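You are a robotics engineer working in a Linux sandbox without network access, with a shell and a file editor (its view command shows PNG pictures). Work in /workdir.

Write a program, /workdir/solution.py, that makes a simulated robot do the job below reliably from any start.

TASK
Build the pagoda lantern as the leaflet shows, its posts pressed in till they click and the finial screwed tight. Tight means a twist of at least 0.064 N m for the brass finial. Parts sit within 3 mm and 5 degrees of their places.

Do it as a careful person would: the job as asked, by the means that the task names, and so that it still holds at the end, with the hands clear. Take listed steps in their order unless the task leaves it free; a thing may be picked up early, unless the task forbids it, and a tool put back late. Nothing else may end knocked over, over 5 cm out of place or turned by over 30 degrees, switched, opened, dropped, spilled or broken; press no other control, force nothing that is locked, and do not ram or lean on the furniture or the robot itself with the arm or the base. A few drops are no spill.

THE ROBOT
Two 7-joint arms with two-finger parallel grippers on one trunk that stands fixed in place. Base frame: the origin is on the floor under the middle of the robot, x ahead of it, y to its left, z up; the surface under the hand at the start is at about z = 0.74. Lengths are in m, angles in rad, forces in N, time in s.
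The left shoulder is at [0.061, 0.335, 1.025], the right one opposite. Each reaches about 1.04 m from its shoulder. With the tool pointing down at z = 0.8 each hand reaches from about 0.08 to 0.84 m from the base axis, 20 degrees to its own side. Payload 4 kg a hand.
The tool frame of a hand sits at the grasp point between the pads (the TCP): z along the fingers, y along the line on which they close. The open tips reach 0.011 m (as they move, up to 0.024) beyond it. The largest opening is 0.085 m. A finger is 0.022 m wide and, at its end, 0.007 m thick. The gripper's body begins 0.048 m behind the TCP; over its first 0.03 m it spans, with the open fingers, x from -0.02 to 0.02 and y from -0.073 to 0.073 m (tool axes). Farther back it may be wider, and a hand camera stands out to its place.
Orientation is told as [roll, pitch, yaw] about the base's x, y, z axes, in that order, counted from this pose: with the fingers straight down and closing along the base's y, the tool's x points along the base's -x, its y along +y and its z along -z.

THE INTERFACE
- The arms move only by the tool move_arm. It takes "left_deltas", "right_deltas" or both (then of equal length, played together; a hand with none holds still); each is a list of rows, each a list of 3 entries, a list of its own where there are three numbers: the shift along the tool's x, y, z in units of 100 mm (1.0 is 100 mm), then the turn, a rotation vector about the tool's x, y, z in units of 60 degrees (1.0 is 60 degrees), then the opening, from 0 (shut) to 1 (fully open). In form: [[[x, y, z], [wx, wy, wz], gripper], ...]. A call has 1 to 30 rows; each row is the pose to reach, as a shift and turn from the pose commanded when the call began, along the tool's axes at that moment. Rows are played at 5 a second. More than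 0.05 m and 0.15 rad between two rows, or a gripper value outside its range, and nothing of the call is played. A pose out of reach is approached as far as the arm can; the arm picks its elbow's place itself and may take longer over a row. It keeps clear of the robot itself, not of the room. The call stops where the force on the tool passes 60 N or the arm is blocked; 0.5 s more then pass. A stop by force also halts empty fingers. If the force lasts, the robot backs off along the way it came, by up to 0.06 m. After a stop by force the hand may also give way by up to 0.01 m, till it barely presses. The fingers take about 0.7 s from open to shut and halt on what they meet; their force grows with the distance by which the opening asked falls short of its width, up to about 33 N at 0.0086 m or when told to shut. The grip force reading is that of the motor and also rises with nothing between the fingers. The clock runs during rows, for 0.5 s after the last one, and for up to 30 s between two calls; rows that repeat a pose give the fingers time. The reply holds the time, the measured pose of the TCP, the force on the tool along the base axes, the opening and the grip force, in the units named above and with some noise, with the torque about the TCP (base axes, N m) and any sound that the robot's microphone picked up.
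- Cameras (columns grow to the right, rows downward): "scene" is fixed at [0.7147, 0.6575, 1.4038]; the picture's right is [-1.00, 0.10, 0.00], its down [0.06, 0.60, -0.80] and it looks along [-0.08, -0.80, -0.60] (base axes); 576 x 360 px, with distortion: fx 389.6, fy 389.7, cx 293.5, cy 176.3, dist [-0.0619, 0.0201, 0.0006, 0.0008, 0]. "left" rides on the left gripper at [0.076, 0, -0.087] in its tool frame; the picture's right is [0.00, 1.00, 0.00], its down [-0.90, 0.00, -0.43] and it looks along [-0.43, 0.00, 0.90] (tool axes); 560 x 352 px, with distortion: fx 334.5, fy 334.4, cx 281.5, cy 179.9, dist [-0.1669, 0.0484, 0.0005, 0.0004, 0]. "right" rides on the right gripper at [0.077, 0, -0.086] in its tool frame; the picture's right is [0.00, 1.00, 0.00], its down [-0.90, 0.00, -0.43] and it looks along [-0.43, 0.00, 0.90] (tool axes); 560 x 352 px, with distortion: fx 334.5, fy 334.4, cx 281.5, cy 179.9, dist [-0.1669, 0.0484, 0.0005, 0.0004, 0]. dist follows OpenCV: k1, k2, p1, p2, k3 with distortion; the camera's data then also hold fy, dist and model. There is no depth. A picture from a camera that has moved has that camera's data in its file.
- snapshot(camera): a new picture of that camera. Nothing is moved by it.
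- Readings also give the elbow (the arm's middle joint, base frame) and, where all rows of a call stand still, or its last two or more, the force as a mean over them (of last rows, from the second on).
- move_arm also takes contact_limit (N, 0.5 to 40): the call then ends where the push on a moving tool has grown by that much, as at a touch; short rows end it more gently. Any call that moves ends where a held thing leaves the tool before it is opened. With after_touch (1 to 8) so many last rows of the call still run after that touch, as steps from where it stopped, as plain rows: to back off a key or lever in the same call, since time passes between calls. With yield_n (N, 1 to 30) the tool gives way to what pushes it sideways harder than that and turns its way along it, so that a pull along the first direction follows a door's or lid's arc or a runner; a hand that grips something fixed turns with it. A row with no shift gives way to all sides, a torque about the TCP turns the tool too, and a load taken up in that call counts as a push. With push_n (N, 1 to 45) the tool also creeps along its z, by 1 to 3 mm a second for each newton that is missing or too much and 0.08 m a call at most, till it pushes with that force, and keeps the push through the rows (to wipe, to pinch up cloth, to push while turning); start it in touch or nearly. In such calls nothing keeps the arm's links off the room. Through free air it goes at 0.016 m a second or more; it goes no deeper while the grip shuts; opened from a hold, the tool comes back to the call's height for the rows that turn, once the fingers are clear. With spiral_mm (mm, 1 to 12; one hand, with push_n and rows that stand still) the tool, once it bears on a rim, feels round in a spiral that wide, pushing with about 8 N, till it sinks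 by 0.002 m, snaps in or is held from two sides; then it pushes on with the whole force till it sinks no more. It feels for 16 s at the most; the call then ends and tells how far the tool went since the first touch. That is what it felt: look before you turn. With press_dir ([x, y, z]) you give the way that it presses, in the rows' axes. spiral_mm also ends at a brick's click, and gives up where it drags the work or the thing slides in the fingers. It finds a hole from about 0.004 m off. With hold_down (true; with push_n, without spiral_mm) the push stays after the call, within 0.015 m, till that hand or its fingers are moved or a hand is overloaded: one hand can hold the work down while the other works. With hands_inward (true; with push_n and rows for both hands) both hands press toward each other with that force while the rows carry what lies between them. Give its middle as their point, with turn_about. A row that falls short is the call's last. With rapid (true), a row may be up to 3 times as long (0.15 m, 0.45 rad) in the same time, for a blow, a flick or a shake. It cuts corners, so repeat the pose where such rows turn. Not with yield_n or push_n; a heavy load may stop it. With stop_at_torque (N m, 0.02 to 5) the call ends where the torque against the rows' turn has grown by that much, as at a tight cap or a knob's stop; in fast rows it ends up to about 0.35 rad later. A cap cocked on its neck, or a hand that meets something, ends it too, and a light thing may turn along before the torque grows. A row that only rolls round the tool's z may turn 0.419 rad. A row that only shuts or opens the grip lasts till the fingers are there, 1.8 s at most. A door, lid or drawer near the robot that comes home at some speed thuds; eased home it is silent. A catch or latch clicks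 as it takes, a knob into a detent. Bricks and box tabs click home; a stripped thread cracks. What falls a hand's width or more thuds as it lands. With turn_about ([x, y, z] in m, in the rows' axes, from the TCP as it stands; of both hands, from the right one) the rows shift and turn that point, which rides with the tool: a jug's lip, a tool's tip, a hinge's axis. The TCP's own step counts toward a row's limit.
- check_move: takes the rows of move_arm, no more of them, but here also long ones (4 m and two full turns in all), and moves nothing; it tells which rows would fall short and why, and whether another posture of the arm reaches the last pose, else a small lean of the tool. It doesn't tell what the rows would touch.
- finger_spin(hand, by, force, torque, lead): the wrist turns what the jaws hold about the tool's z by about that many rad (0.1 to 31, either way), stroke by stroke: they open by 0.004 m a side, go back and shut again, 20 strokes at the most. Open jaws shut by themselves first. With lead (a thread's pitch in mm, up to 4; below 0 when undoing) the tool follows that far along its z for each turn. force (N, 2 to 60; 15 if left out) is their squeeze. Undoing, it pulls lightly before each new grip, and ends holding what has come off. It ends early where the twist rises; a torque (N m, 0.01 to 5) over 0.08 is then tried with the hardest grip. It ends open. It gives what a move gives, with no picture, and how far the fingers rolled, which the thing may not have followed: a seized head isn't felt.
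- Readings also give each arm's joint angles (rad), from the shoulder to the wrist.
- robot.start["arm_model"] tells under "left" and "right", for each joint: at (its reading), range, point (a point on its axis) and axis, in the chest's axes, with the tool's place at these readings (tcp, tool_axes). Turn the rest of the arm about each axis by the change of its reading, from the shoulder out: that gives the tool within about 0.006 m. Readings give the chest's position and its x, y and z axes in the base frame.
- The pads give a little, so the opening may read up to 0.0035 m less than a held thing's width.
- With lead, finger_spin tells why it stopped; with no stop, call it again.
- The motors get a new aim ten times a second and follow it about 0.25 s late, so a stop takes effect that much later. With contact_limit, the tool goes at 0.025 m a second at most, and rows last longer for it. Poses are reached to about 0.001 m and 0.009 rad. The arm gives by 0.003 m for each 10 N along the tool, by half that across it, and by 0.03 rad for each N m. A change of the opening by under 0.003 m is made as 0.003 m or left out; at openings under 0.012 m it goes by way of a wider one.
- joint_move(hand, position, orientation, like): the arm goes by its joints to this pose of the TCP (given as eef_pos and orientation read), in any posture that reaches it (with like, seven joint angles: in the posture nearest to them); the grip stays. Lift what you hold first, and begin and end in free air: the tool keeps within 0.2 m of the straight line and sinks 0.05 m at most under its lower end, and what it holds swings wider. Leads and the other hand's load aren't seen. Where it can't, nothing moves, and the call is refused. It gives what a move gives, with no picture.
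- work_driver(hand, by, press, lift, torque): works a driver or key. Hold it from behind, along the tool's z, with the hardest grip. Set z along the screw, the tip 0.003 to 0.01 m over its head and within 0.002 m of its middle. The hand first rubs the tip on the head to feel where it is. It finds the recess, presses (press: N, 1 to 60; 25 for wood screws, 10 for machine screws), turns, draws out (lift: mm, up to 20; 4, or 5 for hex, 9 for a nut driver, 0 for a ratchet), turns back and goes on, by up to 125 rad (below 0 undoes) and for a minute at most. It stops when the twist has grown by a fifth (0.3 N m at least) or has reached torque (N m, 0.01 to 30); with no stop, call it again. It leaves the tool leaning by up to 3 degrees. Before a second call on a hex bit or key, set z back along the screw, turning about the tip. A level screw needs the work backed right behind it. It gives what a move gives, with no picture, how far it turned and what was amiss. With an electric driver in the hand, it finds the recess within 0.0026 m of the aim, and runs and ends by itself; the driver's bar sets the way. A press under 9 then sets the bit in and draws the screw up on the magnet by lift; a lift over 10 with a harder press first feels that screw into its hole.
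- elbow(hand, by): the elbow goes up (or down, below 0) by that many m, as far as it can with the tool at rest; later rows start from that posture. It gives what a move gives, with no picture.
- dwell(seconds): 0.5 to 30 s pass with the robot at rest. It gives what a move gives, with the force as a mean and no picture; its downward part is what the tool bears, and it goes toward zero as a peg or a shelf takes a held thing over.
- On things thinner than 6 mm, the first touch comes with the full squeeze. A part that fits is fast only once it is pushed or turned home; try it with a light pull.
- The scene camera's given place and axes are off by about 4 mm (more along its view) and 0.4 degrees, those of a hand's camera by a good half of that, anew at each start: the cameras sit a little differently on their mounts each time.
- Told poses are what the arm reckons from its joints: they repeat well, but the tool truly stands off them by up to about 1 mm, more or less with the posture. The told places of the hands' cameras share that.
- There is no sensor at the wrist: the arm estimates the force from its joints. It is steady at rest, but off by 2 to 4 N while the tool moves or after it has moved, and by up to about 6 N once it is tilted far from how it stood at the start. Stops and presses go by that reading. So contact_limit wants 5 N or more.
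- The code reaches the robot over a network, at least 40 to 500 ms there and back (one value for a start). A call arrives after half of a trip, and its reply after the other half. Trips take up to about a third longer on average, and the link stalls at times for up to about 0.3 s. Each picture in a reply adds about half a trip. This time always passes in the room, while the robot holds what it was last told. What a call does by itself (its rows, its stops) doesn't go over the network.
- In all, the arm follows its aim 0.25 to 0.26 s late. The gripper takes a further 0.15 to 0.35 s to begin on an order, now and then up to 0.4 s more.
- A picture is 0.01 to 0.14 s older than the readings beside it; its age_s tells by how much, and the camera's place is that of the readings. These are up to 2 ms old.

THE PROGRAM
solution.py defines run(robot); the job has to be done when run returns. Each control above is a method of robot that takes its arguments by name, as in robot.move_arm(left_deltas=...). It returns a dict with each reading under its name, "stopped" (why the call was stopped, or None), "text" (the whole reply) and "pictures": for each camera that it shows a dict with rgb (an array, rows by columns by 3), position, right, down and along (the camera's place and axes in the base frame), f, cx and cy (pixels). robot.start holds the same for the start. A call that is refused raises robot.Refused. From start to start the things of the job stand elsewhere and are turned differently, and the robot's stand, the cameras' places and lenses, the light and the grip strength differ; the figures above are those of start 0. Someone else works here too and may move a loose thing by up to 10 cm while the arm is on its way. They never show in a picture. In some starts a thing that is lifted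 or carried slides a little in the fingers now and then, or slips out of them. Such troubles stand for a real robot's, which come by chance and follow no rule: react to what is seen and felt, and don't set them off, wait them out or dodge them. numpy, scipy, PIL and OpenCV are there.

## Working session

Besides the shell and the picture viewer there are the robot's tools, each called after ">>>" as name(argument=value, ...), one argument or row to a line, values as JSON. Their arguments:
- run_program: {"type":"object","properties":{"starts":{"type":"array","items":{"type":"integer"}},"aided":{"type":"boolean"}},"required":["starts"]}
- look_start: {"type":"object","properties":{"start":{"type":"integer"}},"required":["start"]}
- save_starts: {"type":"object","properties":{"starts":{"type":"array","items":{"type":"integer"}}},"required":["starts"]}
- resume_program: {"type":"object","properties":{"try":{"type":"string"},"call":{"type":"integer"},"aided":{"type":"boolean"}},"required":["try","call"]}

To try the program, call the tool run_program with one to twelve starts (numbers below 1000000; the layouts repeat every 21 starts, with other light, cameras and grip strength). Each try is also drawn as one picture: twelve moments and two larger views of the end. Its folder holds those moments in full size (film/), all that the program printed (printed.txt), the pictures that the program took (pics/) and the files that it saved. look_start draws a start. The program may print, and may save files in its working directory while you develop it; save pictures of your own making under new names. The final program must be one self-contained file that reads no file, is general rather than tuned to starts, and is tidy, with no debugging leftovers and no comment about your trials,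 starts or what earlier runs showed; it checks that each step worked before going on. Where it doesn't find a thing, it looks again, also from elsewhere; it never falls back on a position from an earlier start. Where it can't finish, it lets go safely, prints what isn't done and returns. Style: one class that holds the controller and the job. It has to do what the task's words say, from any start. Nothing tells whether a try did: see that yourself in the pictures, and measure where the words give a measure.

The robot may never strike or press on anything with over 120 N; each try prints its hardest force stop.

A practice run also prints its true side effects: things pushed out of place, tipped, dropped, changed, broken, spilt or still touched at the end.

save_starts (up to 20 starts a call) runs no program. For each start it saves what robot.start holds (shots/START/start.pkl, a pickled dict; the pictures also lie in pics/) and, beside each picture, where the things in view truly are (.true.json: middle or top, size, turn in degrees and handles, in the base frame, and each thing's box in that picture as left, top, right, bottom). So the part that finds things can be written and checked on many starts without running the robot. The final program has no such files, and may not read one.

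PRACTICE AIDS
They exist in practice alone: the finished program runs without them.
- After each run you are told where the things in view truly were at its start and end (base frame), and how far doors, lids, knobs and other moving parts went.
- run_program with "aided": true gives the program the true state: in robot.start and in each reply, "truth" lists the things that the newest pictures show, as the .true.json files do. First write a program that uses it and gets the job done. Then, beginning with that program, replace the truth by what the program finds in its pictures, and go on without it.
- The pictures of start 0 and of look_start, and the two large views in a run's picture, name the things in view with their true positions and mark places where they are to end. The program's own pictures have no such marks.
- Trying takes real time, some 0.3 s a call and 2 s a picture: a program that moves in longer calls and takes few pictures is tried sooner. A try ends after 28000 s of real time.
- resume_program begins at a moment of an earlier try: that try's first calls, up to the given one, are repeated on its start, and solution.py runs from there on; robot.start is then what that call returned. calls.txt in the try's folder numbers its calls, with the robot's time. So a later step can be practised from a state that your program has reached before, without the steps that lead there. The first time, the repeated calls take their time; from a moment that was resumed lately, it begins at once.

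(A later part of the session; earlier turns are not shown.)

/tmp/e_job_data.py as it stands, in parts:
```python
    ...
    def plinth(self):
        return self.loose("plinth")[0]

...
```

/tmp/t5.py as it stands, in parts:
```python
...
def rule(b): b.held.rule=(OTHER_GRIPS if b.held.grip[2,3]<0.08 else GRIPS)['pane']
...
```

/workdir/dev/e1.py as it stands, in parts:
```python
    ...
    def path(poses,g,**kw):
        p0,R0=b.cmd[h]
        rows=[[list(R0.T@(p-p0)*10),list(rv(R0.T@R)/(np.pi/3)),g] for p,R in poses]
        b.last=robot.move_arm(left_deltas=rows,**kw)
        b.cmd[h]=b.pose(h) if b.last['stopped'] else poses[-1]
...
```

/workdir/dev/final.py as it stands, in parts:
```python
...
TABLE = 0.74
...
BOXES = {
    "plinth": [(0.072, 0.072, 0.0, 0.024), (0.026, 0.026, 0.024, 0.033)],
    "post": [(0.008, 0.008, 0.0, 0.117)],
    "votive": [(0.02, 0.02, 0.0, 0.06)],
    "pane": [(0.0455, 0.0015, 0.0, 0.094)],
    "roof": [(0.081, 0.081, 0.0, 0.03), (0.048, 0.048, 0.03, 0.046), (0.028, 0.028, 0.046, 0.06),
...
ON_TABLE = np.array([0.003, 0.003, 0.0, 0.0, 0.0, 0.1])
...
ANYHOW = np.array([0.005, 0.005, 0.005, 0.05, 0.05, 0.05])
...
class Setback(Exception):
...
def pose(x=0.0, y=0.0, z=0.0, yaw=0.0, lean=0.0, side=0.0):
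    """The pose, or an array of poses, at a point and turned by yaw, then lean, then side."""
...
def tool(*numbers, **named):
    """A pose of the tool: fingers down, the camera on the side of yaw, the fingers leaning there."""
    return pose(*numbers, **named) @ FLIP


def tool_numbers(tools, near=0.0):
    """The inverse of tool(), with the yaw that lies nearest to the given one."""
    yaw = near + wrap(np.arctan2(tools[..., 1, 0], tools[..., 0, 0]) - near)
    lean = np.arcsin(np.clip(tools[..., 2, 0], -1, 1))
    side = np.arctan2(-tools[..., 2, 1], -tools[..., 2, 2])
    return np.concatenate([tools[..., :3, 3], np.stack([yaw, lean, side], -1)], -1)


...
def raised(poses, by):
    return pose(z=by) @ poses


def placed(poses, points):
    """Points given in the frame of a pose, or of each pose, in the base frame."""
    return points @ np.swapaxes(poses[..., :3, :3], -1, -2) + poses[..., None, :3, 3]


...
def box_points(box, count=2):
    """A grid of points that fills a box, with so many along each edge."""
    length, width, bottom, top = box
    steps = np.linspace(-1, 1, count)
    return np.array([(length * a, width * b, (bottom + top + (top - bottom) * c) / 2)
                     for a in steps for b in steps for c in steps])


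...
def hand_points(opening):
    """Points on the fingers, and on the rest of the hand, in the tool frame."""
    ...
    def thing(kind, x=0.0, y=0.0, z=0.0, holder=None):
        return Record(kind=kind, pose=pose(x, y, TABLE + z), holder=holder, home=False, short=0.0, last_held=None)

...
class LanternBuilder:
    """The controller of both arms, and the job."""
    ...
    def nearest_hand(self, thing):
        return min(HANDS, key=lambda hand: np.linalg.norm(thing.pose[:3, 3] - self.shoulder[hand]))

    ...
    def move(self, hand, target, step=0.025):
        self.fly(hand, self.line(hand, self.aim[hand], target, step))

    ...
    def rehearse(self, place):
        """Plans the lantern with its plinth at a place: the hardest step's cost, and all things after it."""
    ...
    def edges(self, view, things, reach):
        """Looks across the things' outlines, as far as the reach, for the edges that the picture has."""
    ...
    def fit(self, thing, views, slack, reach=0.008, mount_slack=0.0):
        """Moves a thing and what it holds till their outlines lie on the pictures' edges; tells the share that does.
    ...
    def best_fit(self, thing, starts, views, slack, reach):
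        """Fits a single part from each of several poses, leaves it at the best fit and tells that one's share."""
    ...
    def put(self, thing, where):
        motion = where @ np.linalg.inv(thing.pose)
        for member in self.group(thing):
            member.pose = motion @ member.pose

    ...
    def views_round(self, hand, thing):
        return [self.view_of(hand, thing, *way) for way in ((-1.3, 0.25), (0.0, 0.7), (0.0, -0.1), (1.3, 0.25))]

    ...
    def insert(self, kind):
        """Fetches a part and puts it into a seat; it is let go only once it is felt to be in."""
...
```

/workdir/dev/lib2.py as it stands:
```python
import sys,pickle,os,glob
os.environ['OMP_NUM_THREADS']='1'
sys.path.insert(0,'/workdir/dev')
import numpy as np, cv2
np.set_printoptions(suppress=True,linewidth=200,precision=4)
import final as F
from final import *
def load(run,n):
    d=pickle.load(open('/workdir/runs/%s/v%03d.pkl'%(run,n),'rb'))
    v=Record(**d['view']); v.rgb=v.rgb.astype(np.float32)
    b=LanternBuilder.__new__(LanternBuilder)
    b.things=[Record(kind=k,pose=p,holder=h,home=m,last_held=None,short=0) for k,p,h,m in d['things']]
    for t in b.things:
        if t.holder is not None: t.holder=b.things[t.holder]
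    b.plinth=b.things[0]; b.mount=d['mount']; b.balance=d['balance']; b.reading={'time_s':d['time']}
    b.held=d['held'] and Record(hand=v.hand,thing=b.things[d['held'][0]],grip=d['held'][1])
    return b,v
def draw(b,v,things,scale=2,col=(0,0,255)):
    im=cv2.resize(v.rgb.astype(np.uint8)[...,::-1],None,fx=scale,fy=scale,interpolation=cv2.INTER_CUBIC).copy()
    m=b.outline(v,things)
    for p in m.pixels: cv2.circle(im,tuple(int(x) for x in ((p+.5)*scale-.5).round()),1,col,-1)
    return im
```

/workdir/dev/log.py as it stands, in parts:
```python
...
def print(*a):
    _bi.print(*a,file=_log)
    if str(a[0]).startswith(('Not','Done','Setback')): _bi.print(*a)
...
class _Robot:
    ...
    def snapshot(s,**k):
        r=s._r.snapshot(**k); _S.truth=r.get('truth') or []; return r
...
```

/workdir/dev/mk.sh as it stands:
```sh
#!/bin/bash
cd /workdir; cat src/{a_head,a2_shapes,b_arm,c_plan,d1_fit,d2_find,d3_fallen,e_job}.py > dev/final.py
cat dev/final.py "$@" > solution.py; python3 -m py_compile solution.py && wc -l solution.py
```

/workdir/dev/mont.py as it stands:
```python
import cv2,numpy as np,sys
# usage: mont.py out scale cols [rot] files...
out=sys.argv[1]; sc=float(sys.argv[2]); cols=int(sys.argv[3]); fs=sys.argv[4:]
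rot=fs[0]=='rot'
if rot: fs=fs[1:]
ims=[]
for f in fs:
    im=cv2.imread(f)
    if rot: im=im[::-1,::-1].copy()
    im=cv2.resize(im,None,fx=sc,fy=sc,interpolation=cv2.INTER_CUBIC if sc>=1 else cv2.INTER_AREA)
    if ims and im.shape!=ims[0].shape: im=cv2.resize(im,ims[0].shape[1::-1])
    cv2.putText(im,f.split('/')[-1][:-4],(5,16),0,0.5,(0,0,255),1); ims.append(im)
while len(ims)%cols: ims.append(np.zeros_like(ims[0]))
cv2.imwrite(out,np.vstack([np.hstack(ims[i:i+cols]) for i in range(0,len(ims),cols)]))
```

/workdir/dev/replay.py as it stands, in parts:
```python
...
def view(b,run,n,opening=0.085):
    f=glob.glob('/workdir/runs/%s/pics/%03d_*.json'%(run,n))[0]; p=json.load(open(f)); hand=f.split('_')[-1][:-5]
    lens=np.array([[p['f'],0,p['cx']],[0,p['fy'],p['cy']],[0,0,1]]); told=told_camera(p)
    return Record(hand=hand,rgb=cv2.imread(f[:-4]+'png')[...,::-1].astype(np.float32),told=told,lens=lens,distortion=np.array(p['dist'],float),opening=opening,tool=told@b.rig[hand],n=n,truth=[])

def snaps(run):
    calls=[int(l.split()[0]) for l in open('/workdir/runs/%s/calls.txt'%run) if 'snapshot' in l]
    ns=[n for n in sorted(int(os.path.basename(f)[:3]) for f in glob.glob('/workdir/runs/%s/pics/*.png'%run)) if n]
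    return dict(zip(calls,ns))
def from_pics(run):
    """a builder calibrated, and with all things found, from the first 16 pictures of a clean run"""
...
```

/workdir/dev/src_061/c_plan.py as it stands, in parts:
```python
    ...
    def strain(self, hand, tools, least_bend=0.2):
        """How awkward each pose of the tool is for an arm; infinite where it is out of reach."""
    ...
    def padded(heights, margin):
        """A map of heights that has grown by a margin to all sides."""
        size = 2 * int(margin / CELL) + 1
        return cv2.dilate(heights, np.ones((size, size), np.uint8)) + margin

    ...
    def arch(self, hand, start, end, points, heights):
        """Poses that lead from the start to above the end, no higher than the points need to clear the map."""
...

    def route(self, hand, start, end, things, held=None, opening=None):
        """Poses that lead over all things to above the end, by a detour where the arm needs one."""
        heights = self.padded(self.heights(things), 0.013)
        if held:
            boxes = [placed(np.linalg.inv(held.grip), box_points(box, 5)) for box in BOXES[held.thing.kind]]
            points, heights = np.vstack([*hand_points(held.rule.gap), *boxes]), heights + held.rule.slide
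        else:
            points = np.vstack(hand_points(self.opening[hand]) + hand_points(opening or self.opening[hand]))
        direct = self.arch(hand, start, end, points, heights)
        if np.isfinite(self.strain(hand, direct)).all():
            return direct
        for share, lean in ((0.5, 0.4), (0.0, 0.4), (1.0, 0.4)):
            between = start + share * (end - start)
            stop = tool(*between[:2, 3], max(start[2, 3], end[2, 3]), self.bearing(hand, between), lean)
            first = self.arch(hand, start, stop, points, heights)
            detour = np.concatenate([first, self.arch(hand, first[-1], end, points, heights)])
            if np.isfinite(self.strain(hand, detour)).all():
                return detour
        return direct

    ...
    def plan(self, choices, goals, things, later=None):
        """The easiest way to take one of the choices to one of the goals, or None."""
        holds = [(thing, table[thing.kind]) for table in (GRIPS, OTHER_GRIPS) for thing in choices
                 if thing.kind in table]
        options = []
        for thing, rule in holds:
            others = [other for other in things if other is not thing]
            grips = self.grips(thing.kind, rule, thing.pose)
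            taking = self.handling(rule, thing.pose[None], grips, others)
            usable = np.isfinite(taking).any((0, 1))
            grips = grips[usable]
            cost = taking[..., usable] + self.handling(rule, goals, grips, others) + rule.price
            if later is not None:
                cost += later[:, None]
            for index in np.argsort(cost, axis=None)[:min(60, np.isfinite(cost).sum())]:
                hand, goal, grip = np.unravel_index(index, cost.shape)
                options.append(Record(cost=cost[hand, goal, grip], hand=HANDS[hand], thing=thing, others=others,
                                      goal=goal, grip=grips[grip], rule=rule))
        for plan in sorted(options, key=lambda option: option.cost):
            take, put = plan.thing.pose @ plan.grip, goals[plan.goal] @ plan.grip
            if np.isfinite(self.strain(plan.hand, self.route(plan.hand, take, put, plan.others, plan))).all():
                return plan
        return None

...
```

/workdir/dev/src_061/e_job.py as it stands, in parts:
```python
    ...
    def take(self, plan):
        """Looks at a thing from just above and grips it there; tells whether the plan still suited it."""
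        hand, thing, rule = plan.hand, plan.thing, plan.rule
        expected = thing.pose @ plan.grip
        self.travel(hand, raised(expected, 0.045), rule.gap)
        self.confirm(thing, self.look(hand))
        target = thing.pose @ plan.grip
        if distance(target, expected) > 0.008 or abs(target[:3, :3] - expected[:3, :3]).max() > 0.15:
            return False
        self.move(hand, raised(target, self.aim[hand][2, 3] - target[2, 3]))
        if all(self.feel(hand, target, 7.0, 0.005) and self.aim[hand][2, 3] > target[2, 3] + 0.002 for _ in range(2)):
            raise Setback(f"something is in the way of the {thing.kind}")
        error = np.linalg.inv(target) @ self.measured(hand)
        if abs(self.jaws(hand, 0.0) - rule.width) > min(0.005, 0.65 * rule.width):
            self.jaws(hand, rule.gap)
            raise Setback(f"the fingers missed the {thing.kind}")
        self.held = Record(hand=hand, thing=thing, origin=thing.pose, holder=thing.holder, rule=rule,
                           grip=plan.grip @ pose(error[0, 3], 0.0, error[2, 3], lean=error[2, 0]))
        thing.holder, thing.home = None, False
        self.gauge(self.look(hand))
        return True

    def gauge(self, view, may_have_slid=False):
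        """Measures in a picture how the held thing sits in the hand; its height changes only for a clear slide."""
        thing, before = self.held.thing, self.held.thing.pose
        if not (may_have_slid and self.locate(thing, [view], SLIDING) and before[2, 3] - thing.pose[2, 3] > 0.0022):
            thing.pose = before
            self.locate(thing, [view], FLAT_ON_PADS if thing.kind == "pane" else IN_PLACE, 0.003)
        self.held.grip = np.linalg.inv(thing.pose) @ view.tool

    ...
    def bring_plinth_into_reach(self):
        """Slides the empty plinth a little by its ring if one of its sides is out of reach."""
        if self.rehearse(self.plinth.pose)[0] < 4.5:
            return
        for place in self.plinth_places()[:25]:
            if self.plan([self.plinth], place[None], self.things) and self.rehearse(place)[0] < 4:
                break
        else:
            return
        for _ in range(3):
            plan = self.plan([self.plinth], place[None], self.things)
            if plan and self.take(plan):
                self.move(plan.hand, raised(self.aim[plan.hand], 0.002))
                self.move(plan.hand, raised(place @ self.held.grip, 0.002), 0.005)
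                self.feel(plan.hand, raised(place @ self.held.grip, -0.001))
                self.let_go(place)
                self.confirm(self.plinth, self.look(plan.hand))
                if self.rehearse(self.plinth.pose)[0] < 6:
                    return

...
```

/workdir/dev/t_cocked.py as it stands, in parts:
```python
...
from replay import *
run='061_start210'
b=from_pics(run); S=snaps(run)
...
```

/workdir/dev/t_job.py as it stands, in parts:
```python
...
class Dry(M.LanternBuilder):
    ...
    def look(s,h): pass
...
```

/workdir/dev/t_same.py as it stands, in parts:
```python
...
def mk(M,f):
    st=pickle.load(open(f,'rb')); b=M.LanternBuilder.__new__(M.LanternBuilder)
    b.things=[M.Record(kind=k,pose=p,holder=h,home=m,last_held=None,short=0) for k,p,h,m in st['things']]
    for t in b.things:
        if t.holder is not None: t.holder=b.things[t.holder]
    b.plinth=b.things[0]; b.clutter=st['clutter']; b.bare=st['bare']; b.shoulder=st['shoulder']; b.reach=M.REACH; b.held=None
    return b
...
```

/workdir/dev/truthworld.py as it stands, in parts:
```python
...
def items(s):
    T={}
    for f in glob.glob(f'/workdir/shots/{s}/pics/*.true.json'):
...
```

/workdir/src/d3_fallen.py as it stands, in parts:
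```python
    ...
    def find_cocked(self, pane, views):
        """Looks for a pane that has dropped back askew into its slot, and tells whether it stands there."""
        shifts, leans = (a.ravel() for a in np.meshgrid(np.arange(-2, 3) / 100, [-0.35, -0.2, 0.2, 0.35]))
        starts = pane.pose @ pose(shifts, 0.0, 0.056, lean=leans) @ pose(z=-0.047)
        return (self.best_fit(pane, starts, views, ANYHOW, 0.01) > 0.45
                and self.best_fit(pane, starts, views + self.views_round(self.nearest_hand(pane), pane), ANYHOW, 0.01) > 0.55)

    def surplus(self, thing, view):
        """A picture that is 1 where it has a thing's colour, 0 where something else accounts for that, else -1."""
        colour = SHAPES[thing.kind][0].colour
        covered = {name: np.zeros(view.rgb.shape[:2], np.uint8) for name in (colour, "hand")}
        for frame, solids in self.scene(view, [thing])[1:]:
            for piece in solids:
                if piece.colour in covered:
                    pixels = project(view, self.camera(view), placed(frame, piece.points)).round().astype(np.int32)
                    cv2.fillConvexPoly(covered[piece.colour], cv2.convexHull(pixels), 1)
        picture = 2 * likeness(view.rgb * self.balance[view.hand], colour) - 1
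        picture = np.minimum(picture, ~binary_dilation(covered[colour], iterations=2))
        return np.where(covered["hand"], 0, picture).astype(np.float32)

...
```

View /workdir/view/a.png

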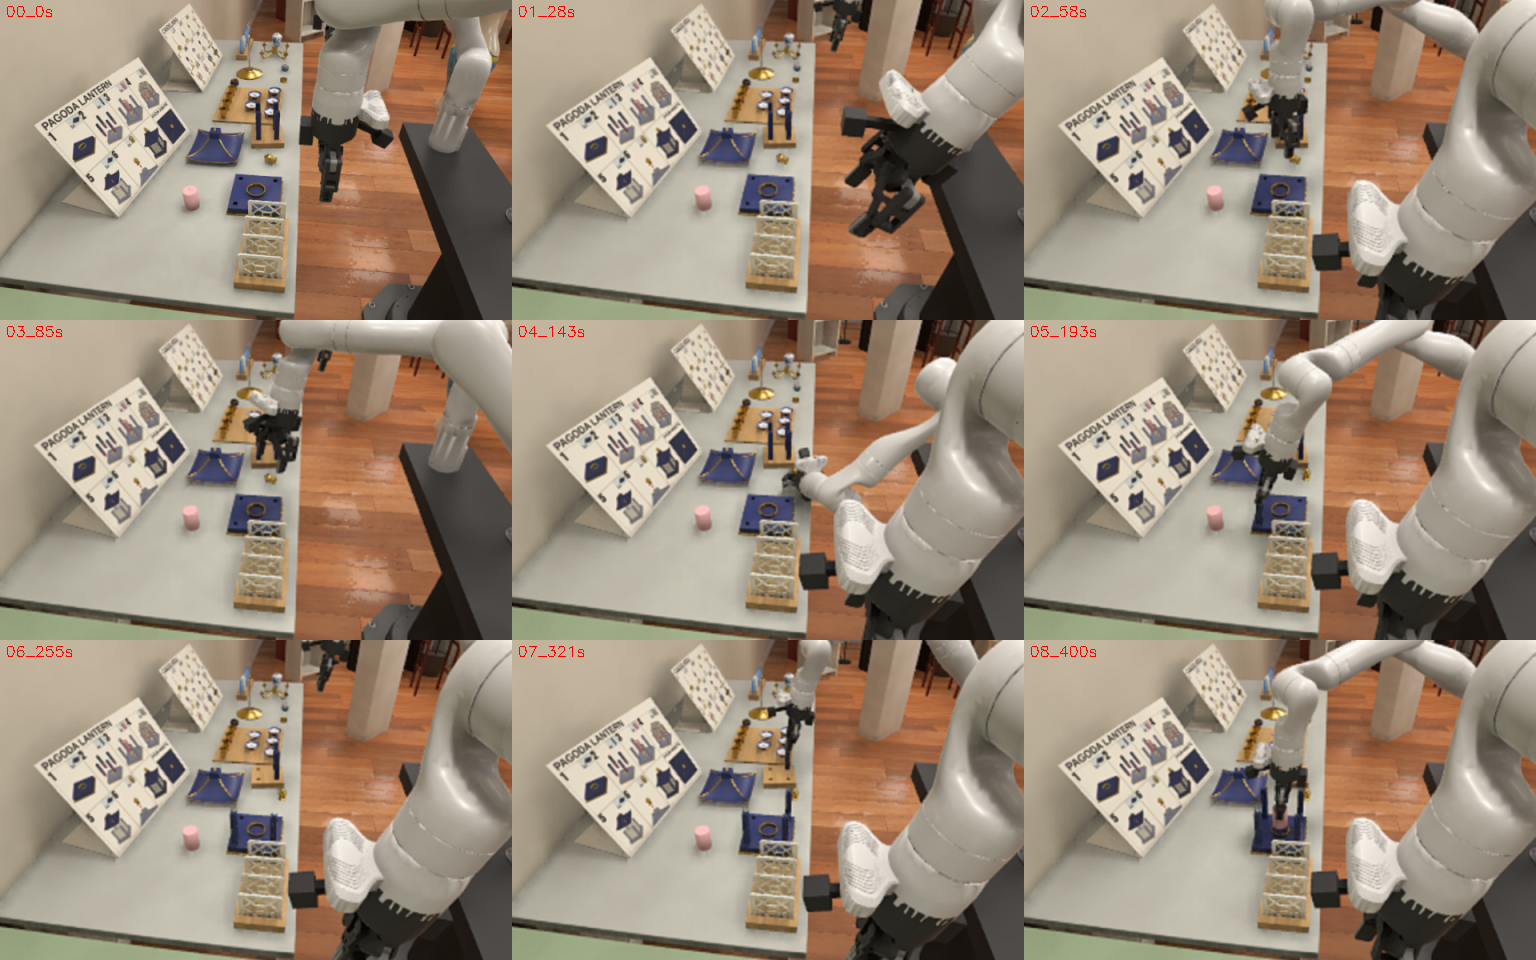

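```bash
cd /workdir && python3 - <<'E'
import sys; sys.path.insert(0,'dev')
from replay import *
run='061_start210'; S=snaps(run); b=from_pics(run); blk=b.things[3]; p0=blk.pose
b.things=[t for t in b.things if t.kind not in('pane','post')]
pl=b.plinth; q0=pose(0.663,-0.011,TABLE,np.radians(181))
L={int(l.split()[0]):l.split()[1] for l in open('runs/%s/calls.txt'%run)}
for c,n in S.items():
    if not 175<c<226: continue
    v=view(b,run,n,0.018 if c<217 else 0.085); out=[]
    for t,p,dy in ((blk,p0,0),(blk,p0,-0.053),(pl,q0,0),(pl,q0,-0.037)):
        b.put(t,pose(0,dy)@p); m=b.edges(v,[t],0.003)
        q=b.fit(t,[v],ON_TABLE,0.005) if len(m.found)>30 else float('nan'); out.append('%.2f %s'%(q,t.pose[:2,3].round(3)))
    print(c,L[c],n,v.hand,v.tool[:3,3].round(3),tool_numbers(v.tool)[3:].round(2),out)
E
ls runs/061_start210/film; python3 dev/mont.py view/a.png 1.3 2 runs/061_start210/film/0[89]*.png runs/061_start210/film/1*.png
```

```text
176 412.2 209 right [0.617 0.148 0.88 ] [ 0.01  0.5  -0.01] ['0.54 [0.623 0.172]', '0.42 [0.623 0.122]', '0.50 [ 0.663 -0.014]', '0.17 [ 0.662 -0.035]']
180 417.9 213 right [0.616 0.148 0.835] [-0.   0.5 -0. ] ['0.55 [0.623 0.172]', '0.31 [0.623 0.122]', '0.52 [ 0.663 -0.014]', '0.06 [ 0.663 -0.051]']
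182 422.5 216 right [ 0.713 -0.02   0.981] [1.56 0.5  0.  ] ['0.77 [0.623 0.173]', '0.50 [0.623 0.123]', '0.48 [ 0.663 -0.014]', '0.19 [ 0.663 -0.044]']
190 438.7 224 right [ 0.714 -0.021  0.898] [ 1.57  0.5  -0.  ] ['0.89 [0.623 0.172]', '0.52 [0.624 0.122]', '0.63 [ 0.663 -0.013]', '0.29 [ 0.663 -0.052]']
195 452.0 230 left [0.621 0.198 0.88 ] [0.  0.2 0. ] ['0.66 [0.624 0.173]', '0.48 [0.624 0.123]', '0.61 [ 0.664 -0.014]', '0.15 [ 0.667 -0.04 ]']
199 458.7 234 left [0.621 0.198 0.82 ] [0.  0.2 0. ] ['0.57 [0.624 0.172]', '0.53 [0.624 0.122]', '0.99 [ 0.663 -0.014]', 'nan [ 0.663 -0.048]']
201 463.4 236 left [ 0.66  -0.064  0.985] [-0.01  0.2   0.  ] ['0.64 [0.627 0.174]', '0.40 [0.627 0.124]', '0.61 [ 0.664 -0.012]', '0.28 [ 0.664 -0.043]']
209 479.2 245 left [ 0.661 -0.062  0.883] [-0.01  0.2  -0.  ] ['0.75 [0.624 0.174]', '0.54 [0.624 0.124]', '0.56 [ 0.664 -0.012]', '0.29 [ 0.664 -0.046]']
211 484.4 247 left [0.622 0.249 0.878] [ 0.    0.1  -0.01] ['0.76 [0.623 0.173]', '0.63 [0.623 0.123]', '1.00 [ 0.663 -0.014]', 'nan [ 0.663 -0.048]']
215 490.9 251 left [0.622 0.248 0.819] [0.  0.1 0. ] ['0.64 [0.624 0.172]', '0.79 [0.624 0.122]', 'nan [ 0.663 -0.011]', 'nan [ 0.663 -0.048]']
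219 499.2 256 left [0.479 0.121 1.08 ] [ 0.   0.5 -0. ] ['0.55 [0.621 0.17 ]', '0.75 [0.621 0.12 ]', '0.30 [ 0.667 -0.004]', '0.53 [ 0.666 -0.048]']
221 502.2 258 left [0.639 0.12  1.08 ] [ 0.   0.5 -0. ] ['0.56 [0.621 0.17 ]', '0.72 [0.62 0.12]', '0.13 [ 0.665 -0.01 ]', '0.39 [ 0.666 -0.05 ]']
223 505.8 260 left [0.639 0.341 1.081] [ 0.   0.5 -0. ] ['0.47 [0.621 0.17 ]', '0.88 [0.62 0.12]', '0.23 [ 0.666 -0.012]', '0.72 [ 0.666 -0.049]']
225 508.8 262 left [0.478 0.34  1.08 ] [ 0.    0.51 -0.  ] ['0.56 [0.621 0.169]', '0.86 [0.62  0.119]', '0.19 [ 0.666 -0.012]', '0.42 [ 0.666 -0.051]']
00_0s.png
01_28s.png
02_58s.png
03_85s.png
04_143s.png
05_193s.png
06_255s.png
07_321s.png
08_400s.png
09_497s.png
10_629s.png
11_750s.png
```

View /workdir/view/a.png

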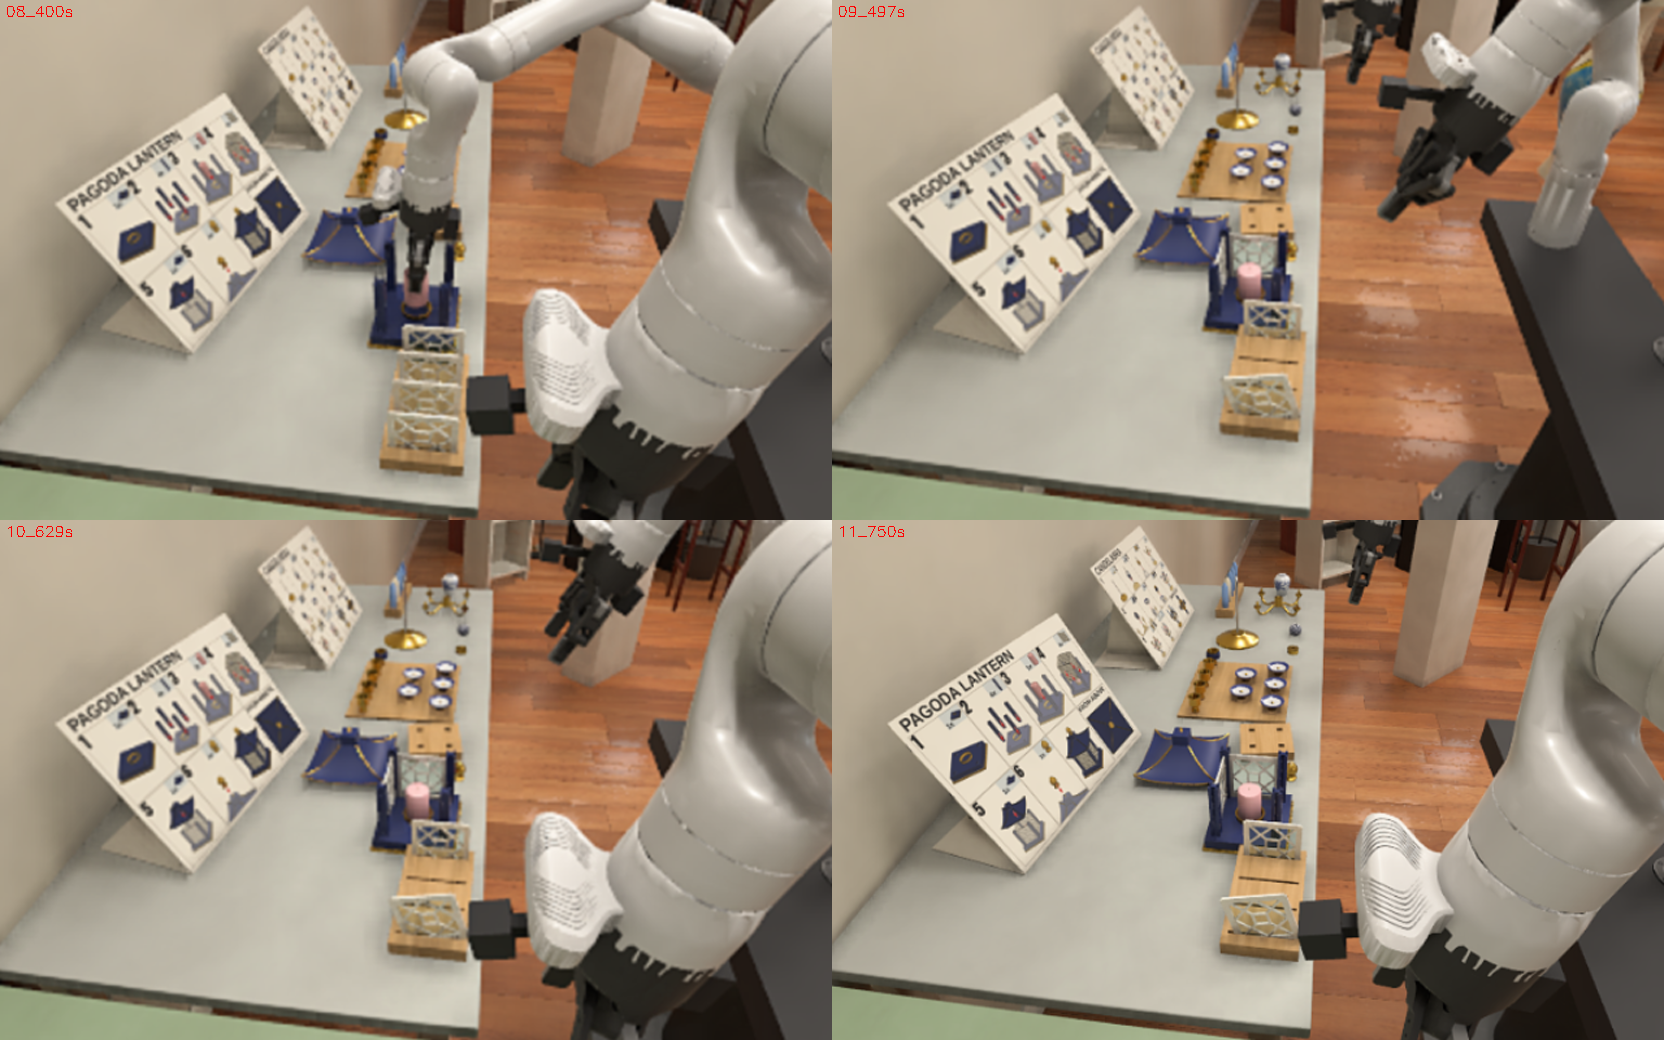

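```bash
cd /workdir; cat > solution.py <<'E'
import numpy as np
from scipy.spatial.transform import Rotation
def run(robot):
    r=robot.start; roll,pitch,yaw=r['left_orientation']
    R=Rotation.from_euler('xyz',[roll,pitch,yaw]).as_matrix()@np.diag([-1,1,-1.0])
    up=R.T@np.array([0,0,1.0])
    print(r['left_eef_pos'],r['left_opening'])
    r=robot.move_arm(left_deltas=[[(10*0.019*k*up).tolist(),[0,0,0],0.0] for k in range(1,10)])
    print(r['text'])
    robot.snapshot(camera='left'); robot.snapshot(camera='scene')
    r=robot.dwell(seconds=2); print(r['left_opening'])
    robot.snapshot(camera='left'); robot.snapshot(camera='scene')
E
```

```text
(no output)
```

>>> resume_program(
  try="061_start210",
  call=215,
)

```text
start 210: the program ran to its end; ended at 497 s after 6 calls; force stops 0; side effects: none; picture: runs/063_start210/film.png
truly, at the start (base frame, m): lantern plinth middle [0.663, -0.011, 0.756], turned -179.0 degrees; fretwork pane middle [0.623, 0.248, 0.793], turned 0.0 degrees; fretwork pane middle [0.623, 0.198, 0.793], turned 0.0 degrees; fretwork pane middle [0.624, 0.148, 0.793], turned 0.0 degrees; fretwork pane middle [0.624, 0.098, 0.793], turned 0.0 degrees; pink votive middle [0.832, 0.041, 0.77], turned 165.0 degrees; pagoda roof middle [0.82, -0.215, 0.784], turned -90.0 degrees; grooved post middle [0.627, -0.272, 0.808], turned -82.0 degrees; grooved post middle [0.636, -0.331, 0.808], turned -82.0 degrees; grooved post middle [0.695, -0.323, 0.808], turned -82.0 degrees; grooved post middle [0.686, -0.263, 0.808], turned -82.0 degrees; brass finial middle [0.641, -0.173, 0.754], turned 152.0 degrees; pane block middle [0.623, 0.173, 0.753], turned -90.0 degrees; post block middle [0.661, -0.297, 0.751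], turned -82.0 degrees; drip pan middle [0.66, -0.438, 0.765], turned -90.0 degrees; drip pan middle [0.66, -0.525, 0.765], turned -90.0 degrees
truly, at the end (base frame, m): lantern plinth middle [0.663, -0.013, 0.756], turned 180.0 degrees; fretwork pane middle [0.622, 0.248, 0.793], turned 0.0 degrees; fretwork pane middle [0.714, -0.013, 0.811], turned 90.0 degrees; fretwork pane middle [0.624, 0.098, 0.793], turned 0.0 degrees; pink votive middle [0.664, -0.013, 0.794], turned 165.0 degrees; pagoda roof middle [0.82, -0.215, 0.784], turned -90.0 degrees; grooved post middle [0.714, 0.037, 0.811], turned -91.0 degrees; grooved post middle [0.614, 0.038, 0.811], turned -91.0 degrees; brass finial middle [0.602, -0.194, 0.76], turned 112.0 degrees; pane block middle [0.623, 0.173, 0.753], turned -90.0 degrees; drip pan middle [0.66, -0.438, 0.765], turned -90.0 degrees; drip pan middle [0.66, -0.525, 0.765], turned -90.0 degrees; drip pan middle [0.66, -0.612, 0.765], turned -90.0 degrees; post block middle [0.66, -0.298, 0.751], turned -82.0 degrees; drip pan middle [0.738, -0.481, 0.765], turned -90.0 degrees; drip pan middle [0.738, -0.569, 0.765], turned -90.0 degrees
[0.6212, 0.2479, 0.8187] 0.0032
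time_s: 492.8
left_eef_pos: [0.6211, 0.2485, 0.9294]
left_orientation: [-0.002, 0.101, 3.14]
left_contact_force: [0.8, 1.1, -0.6]
left_torque: [-0.18, 0.02, -0.01]
left_opening: 0.0
left_grip_force: 34.6
left_joint angles: [0.202, 0.632, 0.089, 1.356, -0.042, 1.058, -0.113]
left_elbow: [0.3051, 0.2849, 1.3639]
right_eef_pos: [0.4999, -0.4513, 1.0306]
right_orientation: [0.004, 0.195, 3.14]
right_contact_force: [1.0, 0.4, -0.2]
right_torque: [-0.22, 0.22, -0.2]
right_opening: 0.0181
right_grip_force: 0.0
right_joint angles: [-0.867, 0.326, -0.75, 1.634, 0.216, 1.079, 0.079]
right_elbow: [0.139, -0.4342, 1.4252]
left joints allow a turn about the tool's z of: [3.84, -3.491]
chest position: [-0.0001, -0.0001, 1.0248]
chest axes: [[1.0, 0.0, 0.0001], [0.0, 1.0, 0.0], [-0.0001, 0.0, 1.0]]
stopped in row 6 (left hand): the held thing left the tool; the commanded pose is now the measured one
0.0
```

>>> resume_program(
  try="061_start213",
  call=175,
)

```text
start 213: the program ran to its end; ended at 384 s after 6 calls; force stops 0; side effects: none; picture: runs/064_start213/film.png
truly, at the start (base frame, m): lantern plinth middle [0.613, 0.019, 0.756], turned -92.0 degrees; fretwork pane middle [0.619, 0.293, 0.793], turned -1.0 degrees; fretwork pane middle [0.619, 0.243, 0.793], turned -1.0 degrees; fretwork pane middle [0.618, 0.193, 0.793], turned -1.0 degrees; fretwork pane middle [0.618, 0.143, 0.793], turned -1.0 degrees; pink votive middle [0.751, 0.138, 0.77], turned 112.0 degrees; pagoda roof middle [0.785, -0.18, 0.784], turned -96.0 degrees; grooved post middle [0.554, -0.208, 0.808], turned -72.0 degrees; grooved post middle [0.573, -0.265, 0.808], turned -72.0 degrees; grooved post middle [0.63, -0.247, 0.808], turned -72.0 degrees; grooved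 post middle [0.611, -0.19, 0.808], turned -72.0 degrees; brass finial middle [0.739, -0.04, 0.754], turned 71.0 degrees; pane block middle [0.618, 0.218, 0.753], turned -91.0 degrees; post block middle [0.592, -0.228, 0.751], turned -72.0 degrees; drip pan middle [0.61, -0.388, 0.765], turned -90.0 degrees
truly, at the end (base frame, m): lantern plinth middle [0.613, 0.019, 0.756], turned -92.0 degrees; fretwork pane middle [0.663, 0.018, 0.811], turned -92.0 degrees; fretwork pane middle [0.618, 0.242, 0.793], turned -1.0 degrees; fretwork pane middle [0.618, 0.192, 0.793], turned -1.0 degrees; fretwork pane middle [0.617, 0.142, 0.793], turned -1.0 degrees; pink votive middle [0.614, 0.02, 0.794], turned 127.0 degrees; pagoda roof middle [0.785, -0.18, 0.784], turned -96.0 degrees; grooved post middle [0.665, 0.067, 0.811], turned -3.0 degrees; grooved post middle [0.661, -0.032, 0.811], turned -92.0 degrees; grooved post middle [0.561, -0.029, 0.811], turned -92.0 degrees; grooved post middle [0.565, 0.071, 0.811], turned -92.0 degrees; brass finial middle [0.556, -0.119, 0.76], turned 113.0 degrees; pane block middle [0.618, 0.217, 0.753], turned -91.0 degrees; drip pan middle [0.61, -0.475, 0.765], turned -90.0 degrees; drip pan middle [0.61, -0.388, 0.765], turned -90.0 degrees; drip pan middle [0.61, -0.562, 0.765], turned -90.0 degrees
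[0.6163, 0.241, 0.8193] 0.0032
time_s: 380.7
left_eef_pos: [0.6155, 0.2412, 0.9053]
left_orientation: [0.0, 0.097, 3.124]
left_contact_force: [-1.2, 0.9, -0.4]
left_torque: [-0.13, -0.32, -0.02]
left_opening: 0.0
left_grip_force: 31.9
left_joint angles: [0.208, 0.649, 0.075, 1.408, -0.038, 0.988, -0.113]
left_elbow: [0.31, 0.2831, 1.36]
right_eef_pos: [0.5018, -0.4524, 1.0315]
right_orientation: [0.005, 0.197, -3.133]
right_contact_force: [2.2, 1.2, -0.6]
right_torque: [-0.16, 0.24, -0.12]
right_opening: 0.0
right_grip_force: 30.5
right_joint angles: [-0.302, 0.243, 0.012, 1.646, -0.07, 1.066, 0.351]
right_elbow: [0.155, -0.3649, 1.4329]
left joints allow a turn about the tool's z of: [3.84, -3.665]
chest position: [-0.0001, -0.0001, 1.0247]
chest axes: [[1.0, 0.0, 0.0], [0.0, 1.0, 0.0], [0.0, 0.0, 1.0]]
stopped in row 5 (left hand): the held thing left the tool; the commanded pose is now the measured one
0.0
```

```bash
cd /workdir; python3 - <<'E'
def sub(p,a,b):
    s=open(p).read(); assert s.count(a)==1,(p,a,s.count(a)); open(p,'w').write(s.replace(a,b))
sub('src/e_job.py','''        """Looks at a thing from just above and grips it there; tells whether the plan still suited it."""''',
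'''        """Looks at a thing from just above, grips it and lifts it; tells whether the plan still suited it.

        A part is drawn straight up till it is clear of its slot, even if it has slid; the plinth is barely raised.
        """''')
sub('src/e_job.py','''        self.gauge(self.look(hand))
        return True
''','''        self.gauge(self.look(hand))
        self.move(hand, raised(self.aim[hand], 0.002 if thing is self.plinth else rule.lift), 0.02)
        return True
''')
sub('src/e_job.py','''                self.move(plan.hand, raised(self.aim[plan.hand], 0.002))
''','')
s=open('src/c_plan.py').read()
old=s[s.index('    def route('):s.index('        for share, lean in ((0.5, 0.4)')]
new='''    def route(self, hand, start, end, things, held=None, opening=None):
        """Poses that lead over all things to above the end, by a detour where the arm needs one.

        A held part gets twice its room to slide if the arm reaches that high.
        """
        floor = self.padded(self.heights(things), 0.013)
        if held:
            boxes = [placed(np.linalg.inv(held.grip), box_points(box, 5)) for box in BOXES[held.thing.kind]]
            points, rooms = np.vstack([*hand_points(held.rule.gap), *boxes]), [2 * held.rule.slide, held.rule.slide]
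        else:
            points, rooms = np.vstack(hand_points(self.opening[hand]) + hand_points(opening or self.opening[hand])), [0]
        for heights in (floor + room for room in rooms):
            direct = self.arch(hand, start, end, points, heights)
            if np.isfinite(self.strain(hand, direct)).all():
                return direct
'''
open('src/c_plan.py','w').write(s.replace(old,new))
s=open('src/d3_fallen.py').read()
old=s[s.index('        return (self.best_fit(pane, starts'):s.index('    def surplus')]
new='''        if self.best_fit(pane, starts, views, ANYHOW, 0.01) < 0.45:
            return False
        views = views + self.views_round(self.nearest_hand(pane), pane)
        return self.best_fit(pane, starts, views, ANYHOW, 0.01) > 0.55

'''
open('src/d3_fallen.py','w').write(s.replace(old,new))
E
dev/mk.sh; python3 dev/lint.py | head -5; awk 'length>120' solution.py; cat dev/t_job.py; grep -n "ANYHOW\|best_fit" dev/log.py; grep "pin_down\|views_round" runs/062_start210/log.txt
```

```text
1539 solution.py
unused run 1538
unused __init__ 363
unused local free_seats {'self'}
unused local matches {'score'}
no docstring: ['wrap', 'unit', 'raised', 'distance', 'yaw_of', 'upright', 'middle', 'run', 'thing', '__init__', 'measured', 'bearing', 'nearest_hand', 'move', 'rest_pose', 'rest', 'camera', 'group', 'put', 'views_round', 'shortfall', 'look_over', 'undone', 'level', 'seen', 'scores', 'grip', 'least_lean', 'turn', 'errors']
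# dry run of the whole job against an ideal robot, to test the planning
import sys,time,types; sys.path.insert(0,'/workdir/dev')
from truthworld import *
M=types.ModuleType('M'); exec(''.join(open(f'/workdir/src/{n}.py').read() for n in('a_head','b_arm','c_plan','d_truth','e_job')),M.__dict__)
from scipy.spatial.transform import Rotation as Rot
V=len(sys.argv)>1
class Dry(M.LanternBuilder):
    rows=0
    def call(s,control,**k):
        if control=='move_arm':
            key=[x for x in k if x.endswith('deltas')][0]; R=k[key]; s.rows+=len(R)+3
            p=np.array([[0,0,0]]+[r[0] for r in R])/10; w=Rot.from_rotvec(np.array([[0,0,0]]+[r[1] for r in R])*np.pi/3)
            assert np.linalg.norm(np.diff(p,axis=0),axis=1).max()<0.05 and (w[:-1].inv()*w[1:]).magnitude().max()<0.15,(w[:-1].inv()*w[1:]).magnitude().max()
            h=key[:-7]; T=np.eye(4); T[:3,:3]=w[-1].as_matrix(); T[:3,3]=p[-1]; s.now[h]=s.aim[h]@T
                T[:3,:3]=w[i].as_matrix(); T[:3,3]=p[i]
                if not np.isfinite(s.strain(h,s.aim[h]@T)): print('   !! unreachable',h,M.tool_numbers(s.aim[h]@T).round(2)); break
        s.reading={'text':'','left_joint angles':[0.5]*7,'right_joint angles':[0.5]*7}
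        return False
    def measured(s,h): return s.now[h]
    def feel(s,h,t,*a): s.play(h,s.line(h,s.aim[h],t)); return False
    def lower(s,g,e=0): s.move(s.held.hand,g@s.held.grip); return 0
    def jaws(s,h,o): s.opening[h]=o; return 0.027
    def holding(s): return True
    def look(s,h): pass
    def locate(s,*a): return True
    def inspect(s,*a): pass
    def check_above(s,*a): pass
    def tighten(s,h): return True
    def take(s,p):
        s.log.append('%s%s:%.1f'%(p.thing.kind[:3],p.hand[0].upper(),p.cost)); r=super().take(p)
        if V: print(p.thing.kind,p.hand,M.tool_numbers(s.aim[p.hand]).round(2),end=' -> ')
        return r
    def let_go(s):
        if V: print(M.tool_numbers(s.aim[s.held.hand]).round(2))
        super().let_go()
    def twisted(s,h): return False
    def begin(s):
        for h in M.HANDS: s.aim[h]=s.now[h]=s.rest_pose(h)
        import cv2
        m=np.zeros(M.MAP_SIZE,np.uint8); c=np.argwhere(s.heights(s.things)>0.74)[:,::-1]
        cv2.fillConvexPoly(m,cv2.convexHull(c.astype(np.int32)),1); s.bare=m>0; s.bare[140:290,300:545]=1
for i in map(int,sys.argv[1:]) if V else range(20):
    Dry.now={h:np.eye(4) for h in M.HANDS}; b=Dry(Fake(i)); b.log=[]; b.things=world(M,i); t=time.time(); p0=b.plinth.pose.copy()
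    b.build()
    print(i,' '.join(b.log),'| moved %.0fmm %.2f'%(M.distance(p0,b.plinth.pose)*1e3,M.wrap(M.yaw_of(b.plinth.pose)-M.yaw_of(p0))),'rows',b.rows,'%.0fs'%(time.time()-t))
46:    if (q>0.3 or len(views)==1) and slack is not ANYHOW: print('%6.1f'%s.reading['time_s'],'  fit v%d'%views[-1].n,t.kind,'q %.2f'%q,'d',((t.pose[:3,3]-b[:3,3])*1e3).round(1),_err(t,views))
```

```bash
cd /workdir && python3 - <<'E'
def sub(p,a,b):
    s=open(p).read(); assert s.count(a)==1,(p,a,s.count(a)); open(p,'w').write(s.replace(a,b))
sub('src/c_plan.py','''            take, put = plan.thing.pose @ plan.grip, goals[plan.goal] @ plan.grip
''','''            take, put = raised(plan.thing.pose @ plan.grip, plan.rule.lift), goals[plan.goal] @ plan.grip
''')
E
dev/mk.sh; cat dev/t_same.py | head -30; nproc; ls runs/0{50,60}_*/state016.pk | wc -l
```

```text
1539 solution.py
"""old and new planners must give the same plans on stored states"""
import sys,os,glob,pickle,time
os.environ['OMP_NUM_THREADS']='1'; sys.path.insert(0,'/workdir/dev')
import numpy as np, final as N, final_038 as O
from multiprocessing import Pool
def mk(M,f):
    st=pickle.load(open(f,'rb')); b=M.LanternBuilder.__new__(M.LanternBuilder)
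    b.things=[M.Record(kind=k,pose=p,holder=h,home=m,last_held=None,short=0) for k,p,h,m in st['things']]
    for t in b.things:
        if t.holder is not None: t.holder=b.things[t.holder]
    b.plinth=b.things[0]; b.clutter=st['clutter']; b.bare=st['bare']; b.shoulder=st['shoulder']; b.reach=M.REACH; b.held=None
    return b
def summary(M,f):
    b=mk(M,f); out=[]; t0=time.process_time()
    h,things=b.rehearse(b.plinth.pose); out.append(h)
    for kind in ('post','votive','pane','roof','finial'):
        parts=b.loose(kind,b.things)
        if not parts: continue
        p=b.next_plan(parts,b.things); out+= [p.cost,*p.grip.ravel()] if p else [np.inf]
    fin=b.loose('finial',b.things)
    if fin:
        later=[t for t in things if t.kind!='finial']
        so,c=b.stopovers(fin[0],b.plinth.pose@M.seats('finial')[0],later)
        for th in (later,b.things):
            p=b.plan([fin[0]],so,th,c); out+=[p.cost,*p.grip.ravel()] if p else [np.inf]
    return np.array(out),time.process_time()-t0
def one(f):
    (a,ta),(b,tb)=summary(O,f),summary(N,f)
    same=a.shape==b.shape and np.allclose(a,b,atol=1e-6)
    return f.split('/')[-2:],same,round(ta,1),round(tb,1),'' if same else ([round(x,1) for x in a if x>1.01],[round(x,1) for x in b if x>1.01])
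2
24
```

```bash
cd /workdir && cat > dev/t_room.py <<'E'
"""rehearsal under old and new route; row steps of the routes; how often the doubled room is reachable"""
import sys,os,glob,pickle,time
os.environ['OMP_NUM_THREADS']='1'; sys.path.insert(0,'/workdir/dev')
import numpy as np, final as N, solution_061 as O
from t_same import mk
from multiprocessing import Pool
def one(f):
    out=[]
    for M in (O,N):
        b=mk(M,f); log=[]
        np_=M.LanternBuilder.next_plan
        def spy(s,parts,things):
            p=np_(s,parts,things)
            if p and M is N:
                take,put=M.raised(p.thing.pose@p.grip,p.rule.lift),things[0].pose@p.seat@p.grip
                r=b.route(p.hand,take,put,p.others,p); foot=(r[-1]@np.linalg.inv(p.grip))[2,3]
                r=np.concatenate([[take],r]); st=np.linalg.norm(np.diff(r[:,:3,3],axis=0),axis=1).max()
                log.append('%s%.0f%s'%('' if p.thing.kind=='post' else 'D' if p.rule.price else 'S',(foot-(0.764 if p.thing.kind=='post' else 0.87))*1e3,'!' if st>0.048 else ''))
            return p
        M.LanternBuilder.next_plan=spy
        out.append(round(float(b.rehearse(b.plinth.pose)[0]),2)); M.LanternBuilder.next_plan=np_
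    return f.split('/')[-2],out,' '.join(log)
if __name__=='__main__':
    for r in Pool(2).imap(one,sorted(glob.glob('/workdir/runs/0[56]0_*/state016.pk'))): print(*r)
E
timeout 570 python3 dev/t_room.py
```

```text
050_start162 [1.41, 1.41] 33 33 33 33 S33 D67 D67 D67
050_start163 [0.14, 0.14] 33 33 33 33 D67 D67 D67 D67
050_start164 [1.27, 1.27] 33 33 33 33 D40 D67 D67 D67
050_start165 [0.52, 0.52] 33 33 33 33 D67 S33 D67 D67
050_start166 [inf, inf] 33 33 33 33 D67 D67 D67
050_start167 [inf, inf] 33 33 33 33 S33 D67 D67
050_start168 [3.07, 3.07] 33 33 33 33 S33 D67 D67 S33
050_start169 [0.14, 0.14] 33 33 33 33 D67 D67 D67 D67
050_start170 [2.54, 2.54] 33 33 33 33 S33 S33 D67 D67
050_start171 [0.23, 0.23] 33 33 33 33 D67 D67 D67 D67
050_start172 [inf, inf] 33 33 33 33 D67 D67 D67
050_start173 [4.2, 4.2] 33 33 33 33 S33 S33 D67 D67
060_start190 [0.14, 0.14] 33 33 33 33 D40 D67 D67 D67
060_start191 [2.51, 2.51] 33 33 33 33 S33 S33 D67 D67
060_start192 [0.23, 0.23] 33 33 33 33 D67 D67 D67 D67
060_start194 [4.23, 4.23] 33 33 33 33 S33 S33 D67 D67
060_start196 [1.85, 1.85] 33 33 33 33 S33 D40 D67 D67
060_start198 [0.19, 0.19] 33 33 33 33 D67 D67 D67 D67
060_start200 [1.07, 1.07] 33 33 33 33 S33 D67 D67 D67
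060_start201 [1.11, 1.11] 33 33 33 33 S33 D67 D67 D67
060_start205 [0.14, 0.14] 33 33 33 33 D67 D67 D67 D67
060_start206 [1.37, 1.37] 33 33 33 33 S33 D67 D67 D67
060_start207 [0.54, 0.54] 33 33 33 33 D67 S33 D67 D67
060_start209 [inf, inf] 33 33 33 33 S33 D67 D67
```

```bash
cd /workdir && dev/mk.sh && cp solution.py dev/solution_065.py && rm -rf dev/src_065 && cp -r src dev/src_065; grep -c "_log" solution.py
```

```text
1539 solution.py
0
```

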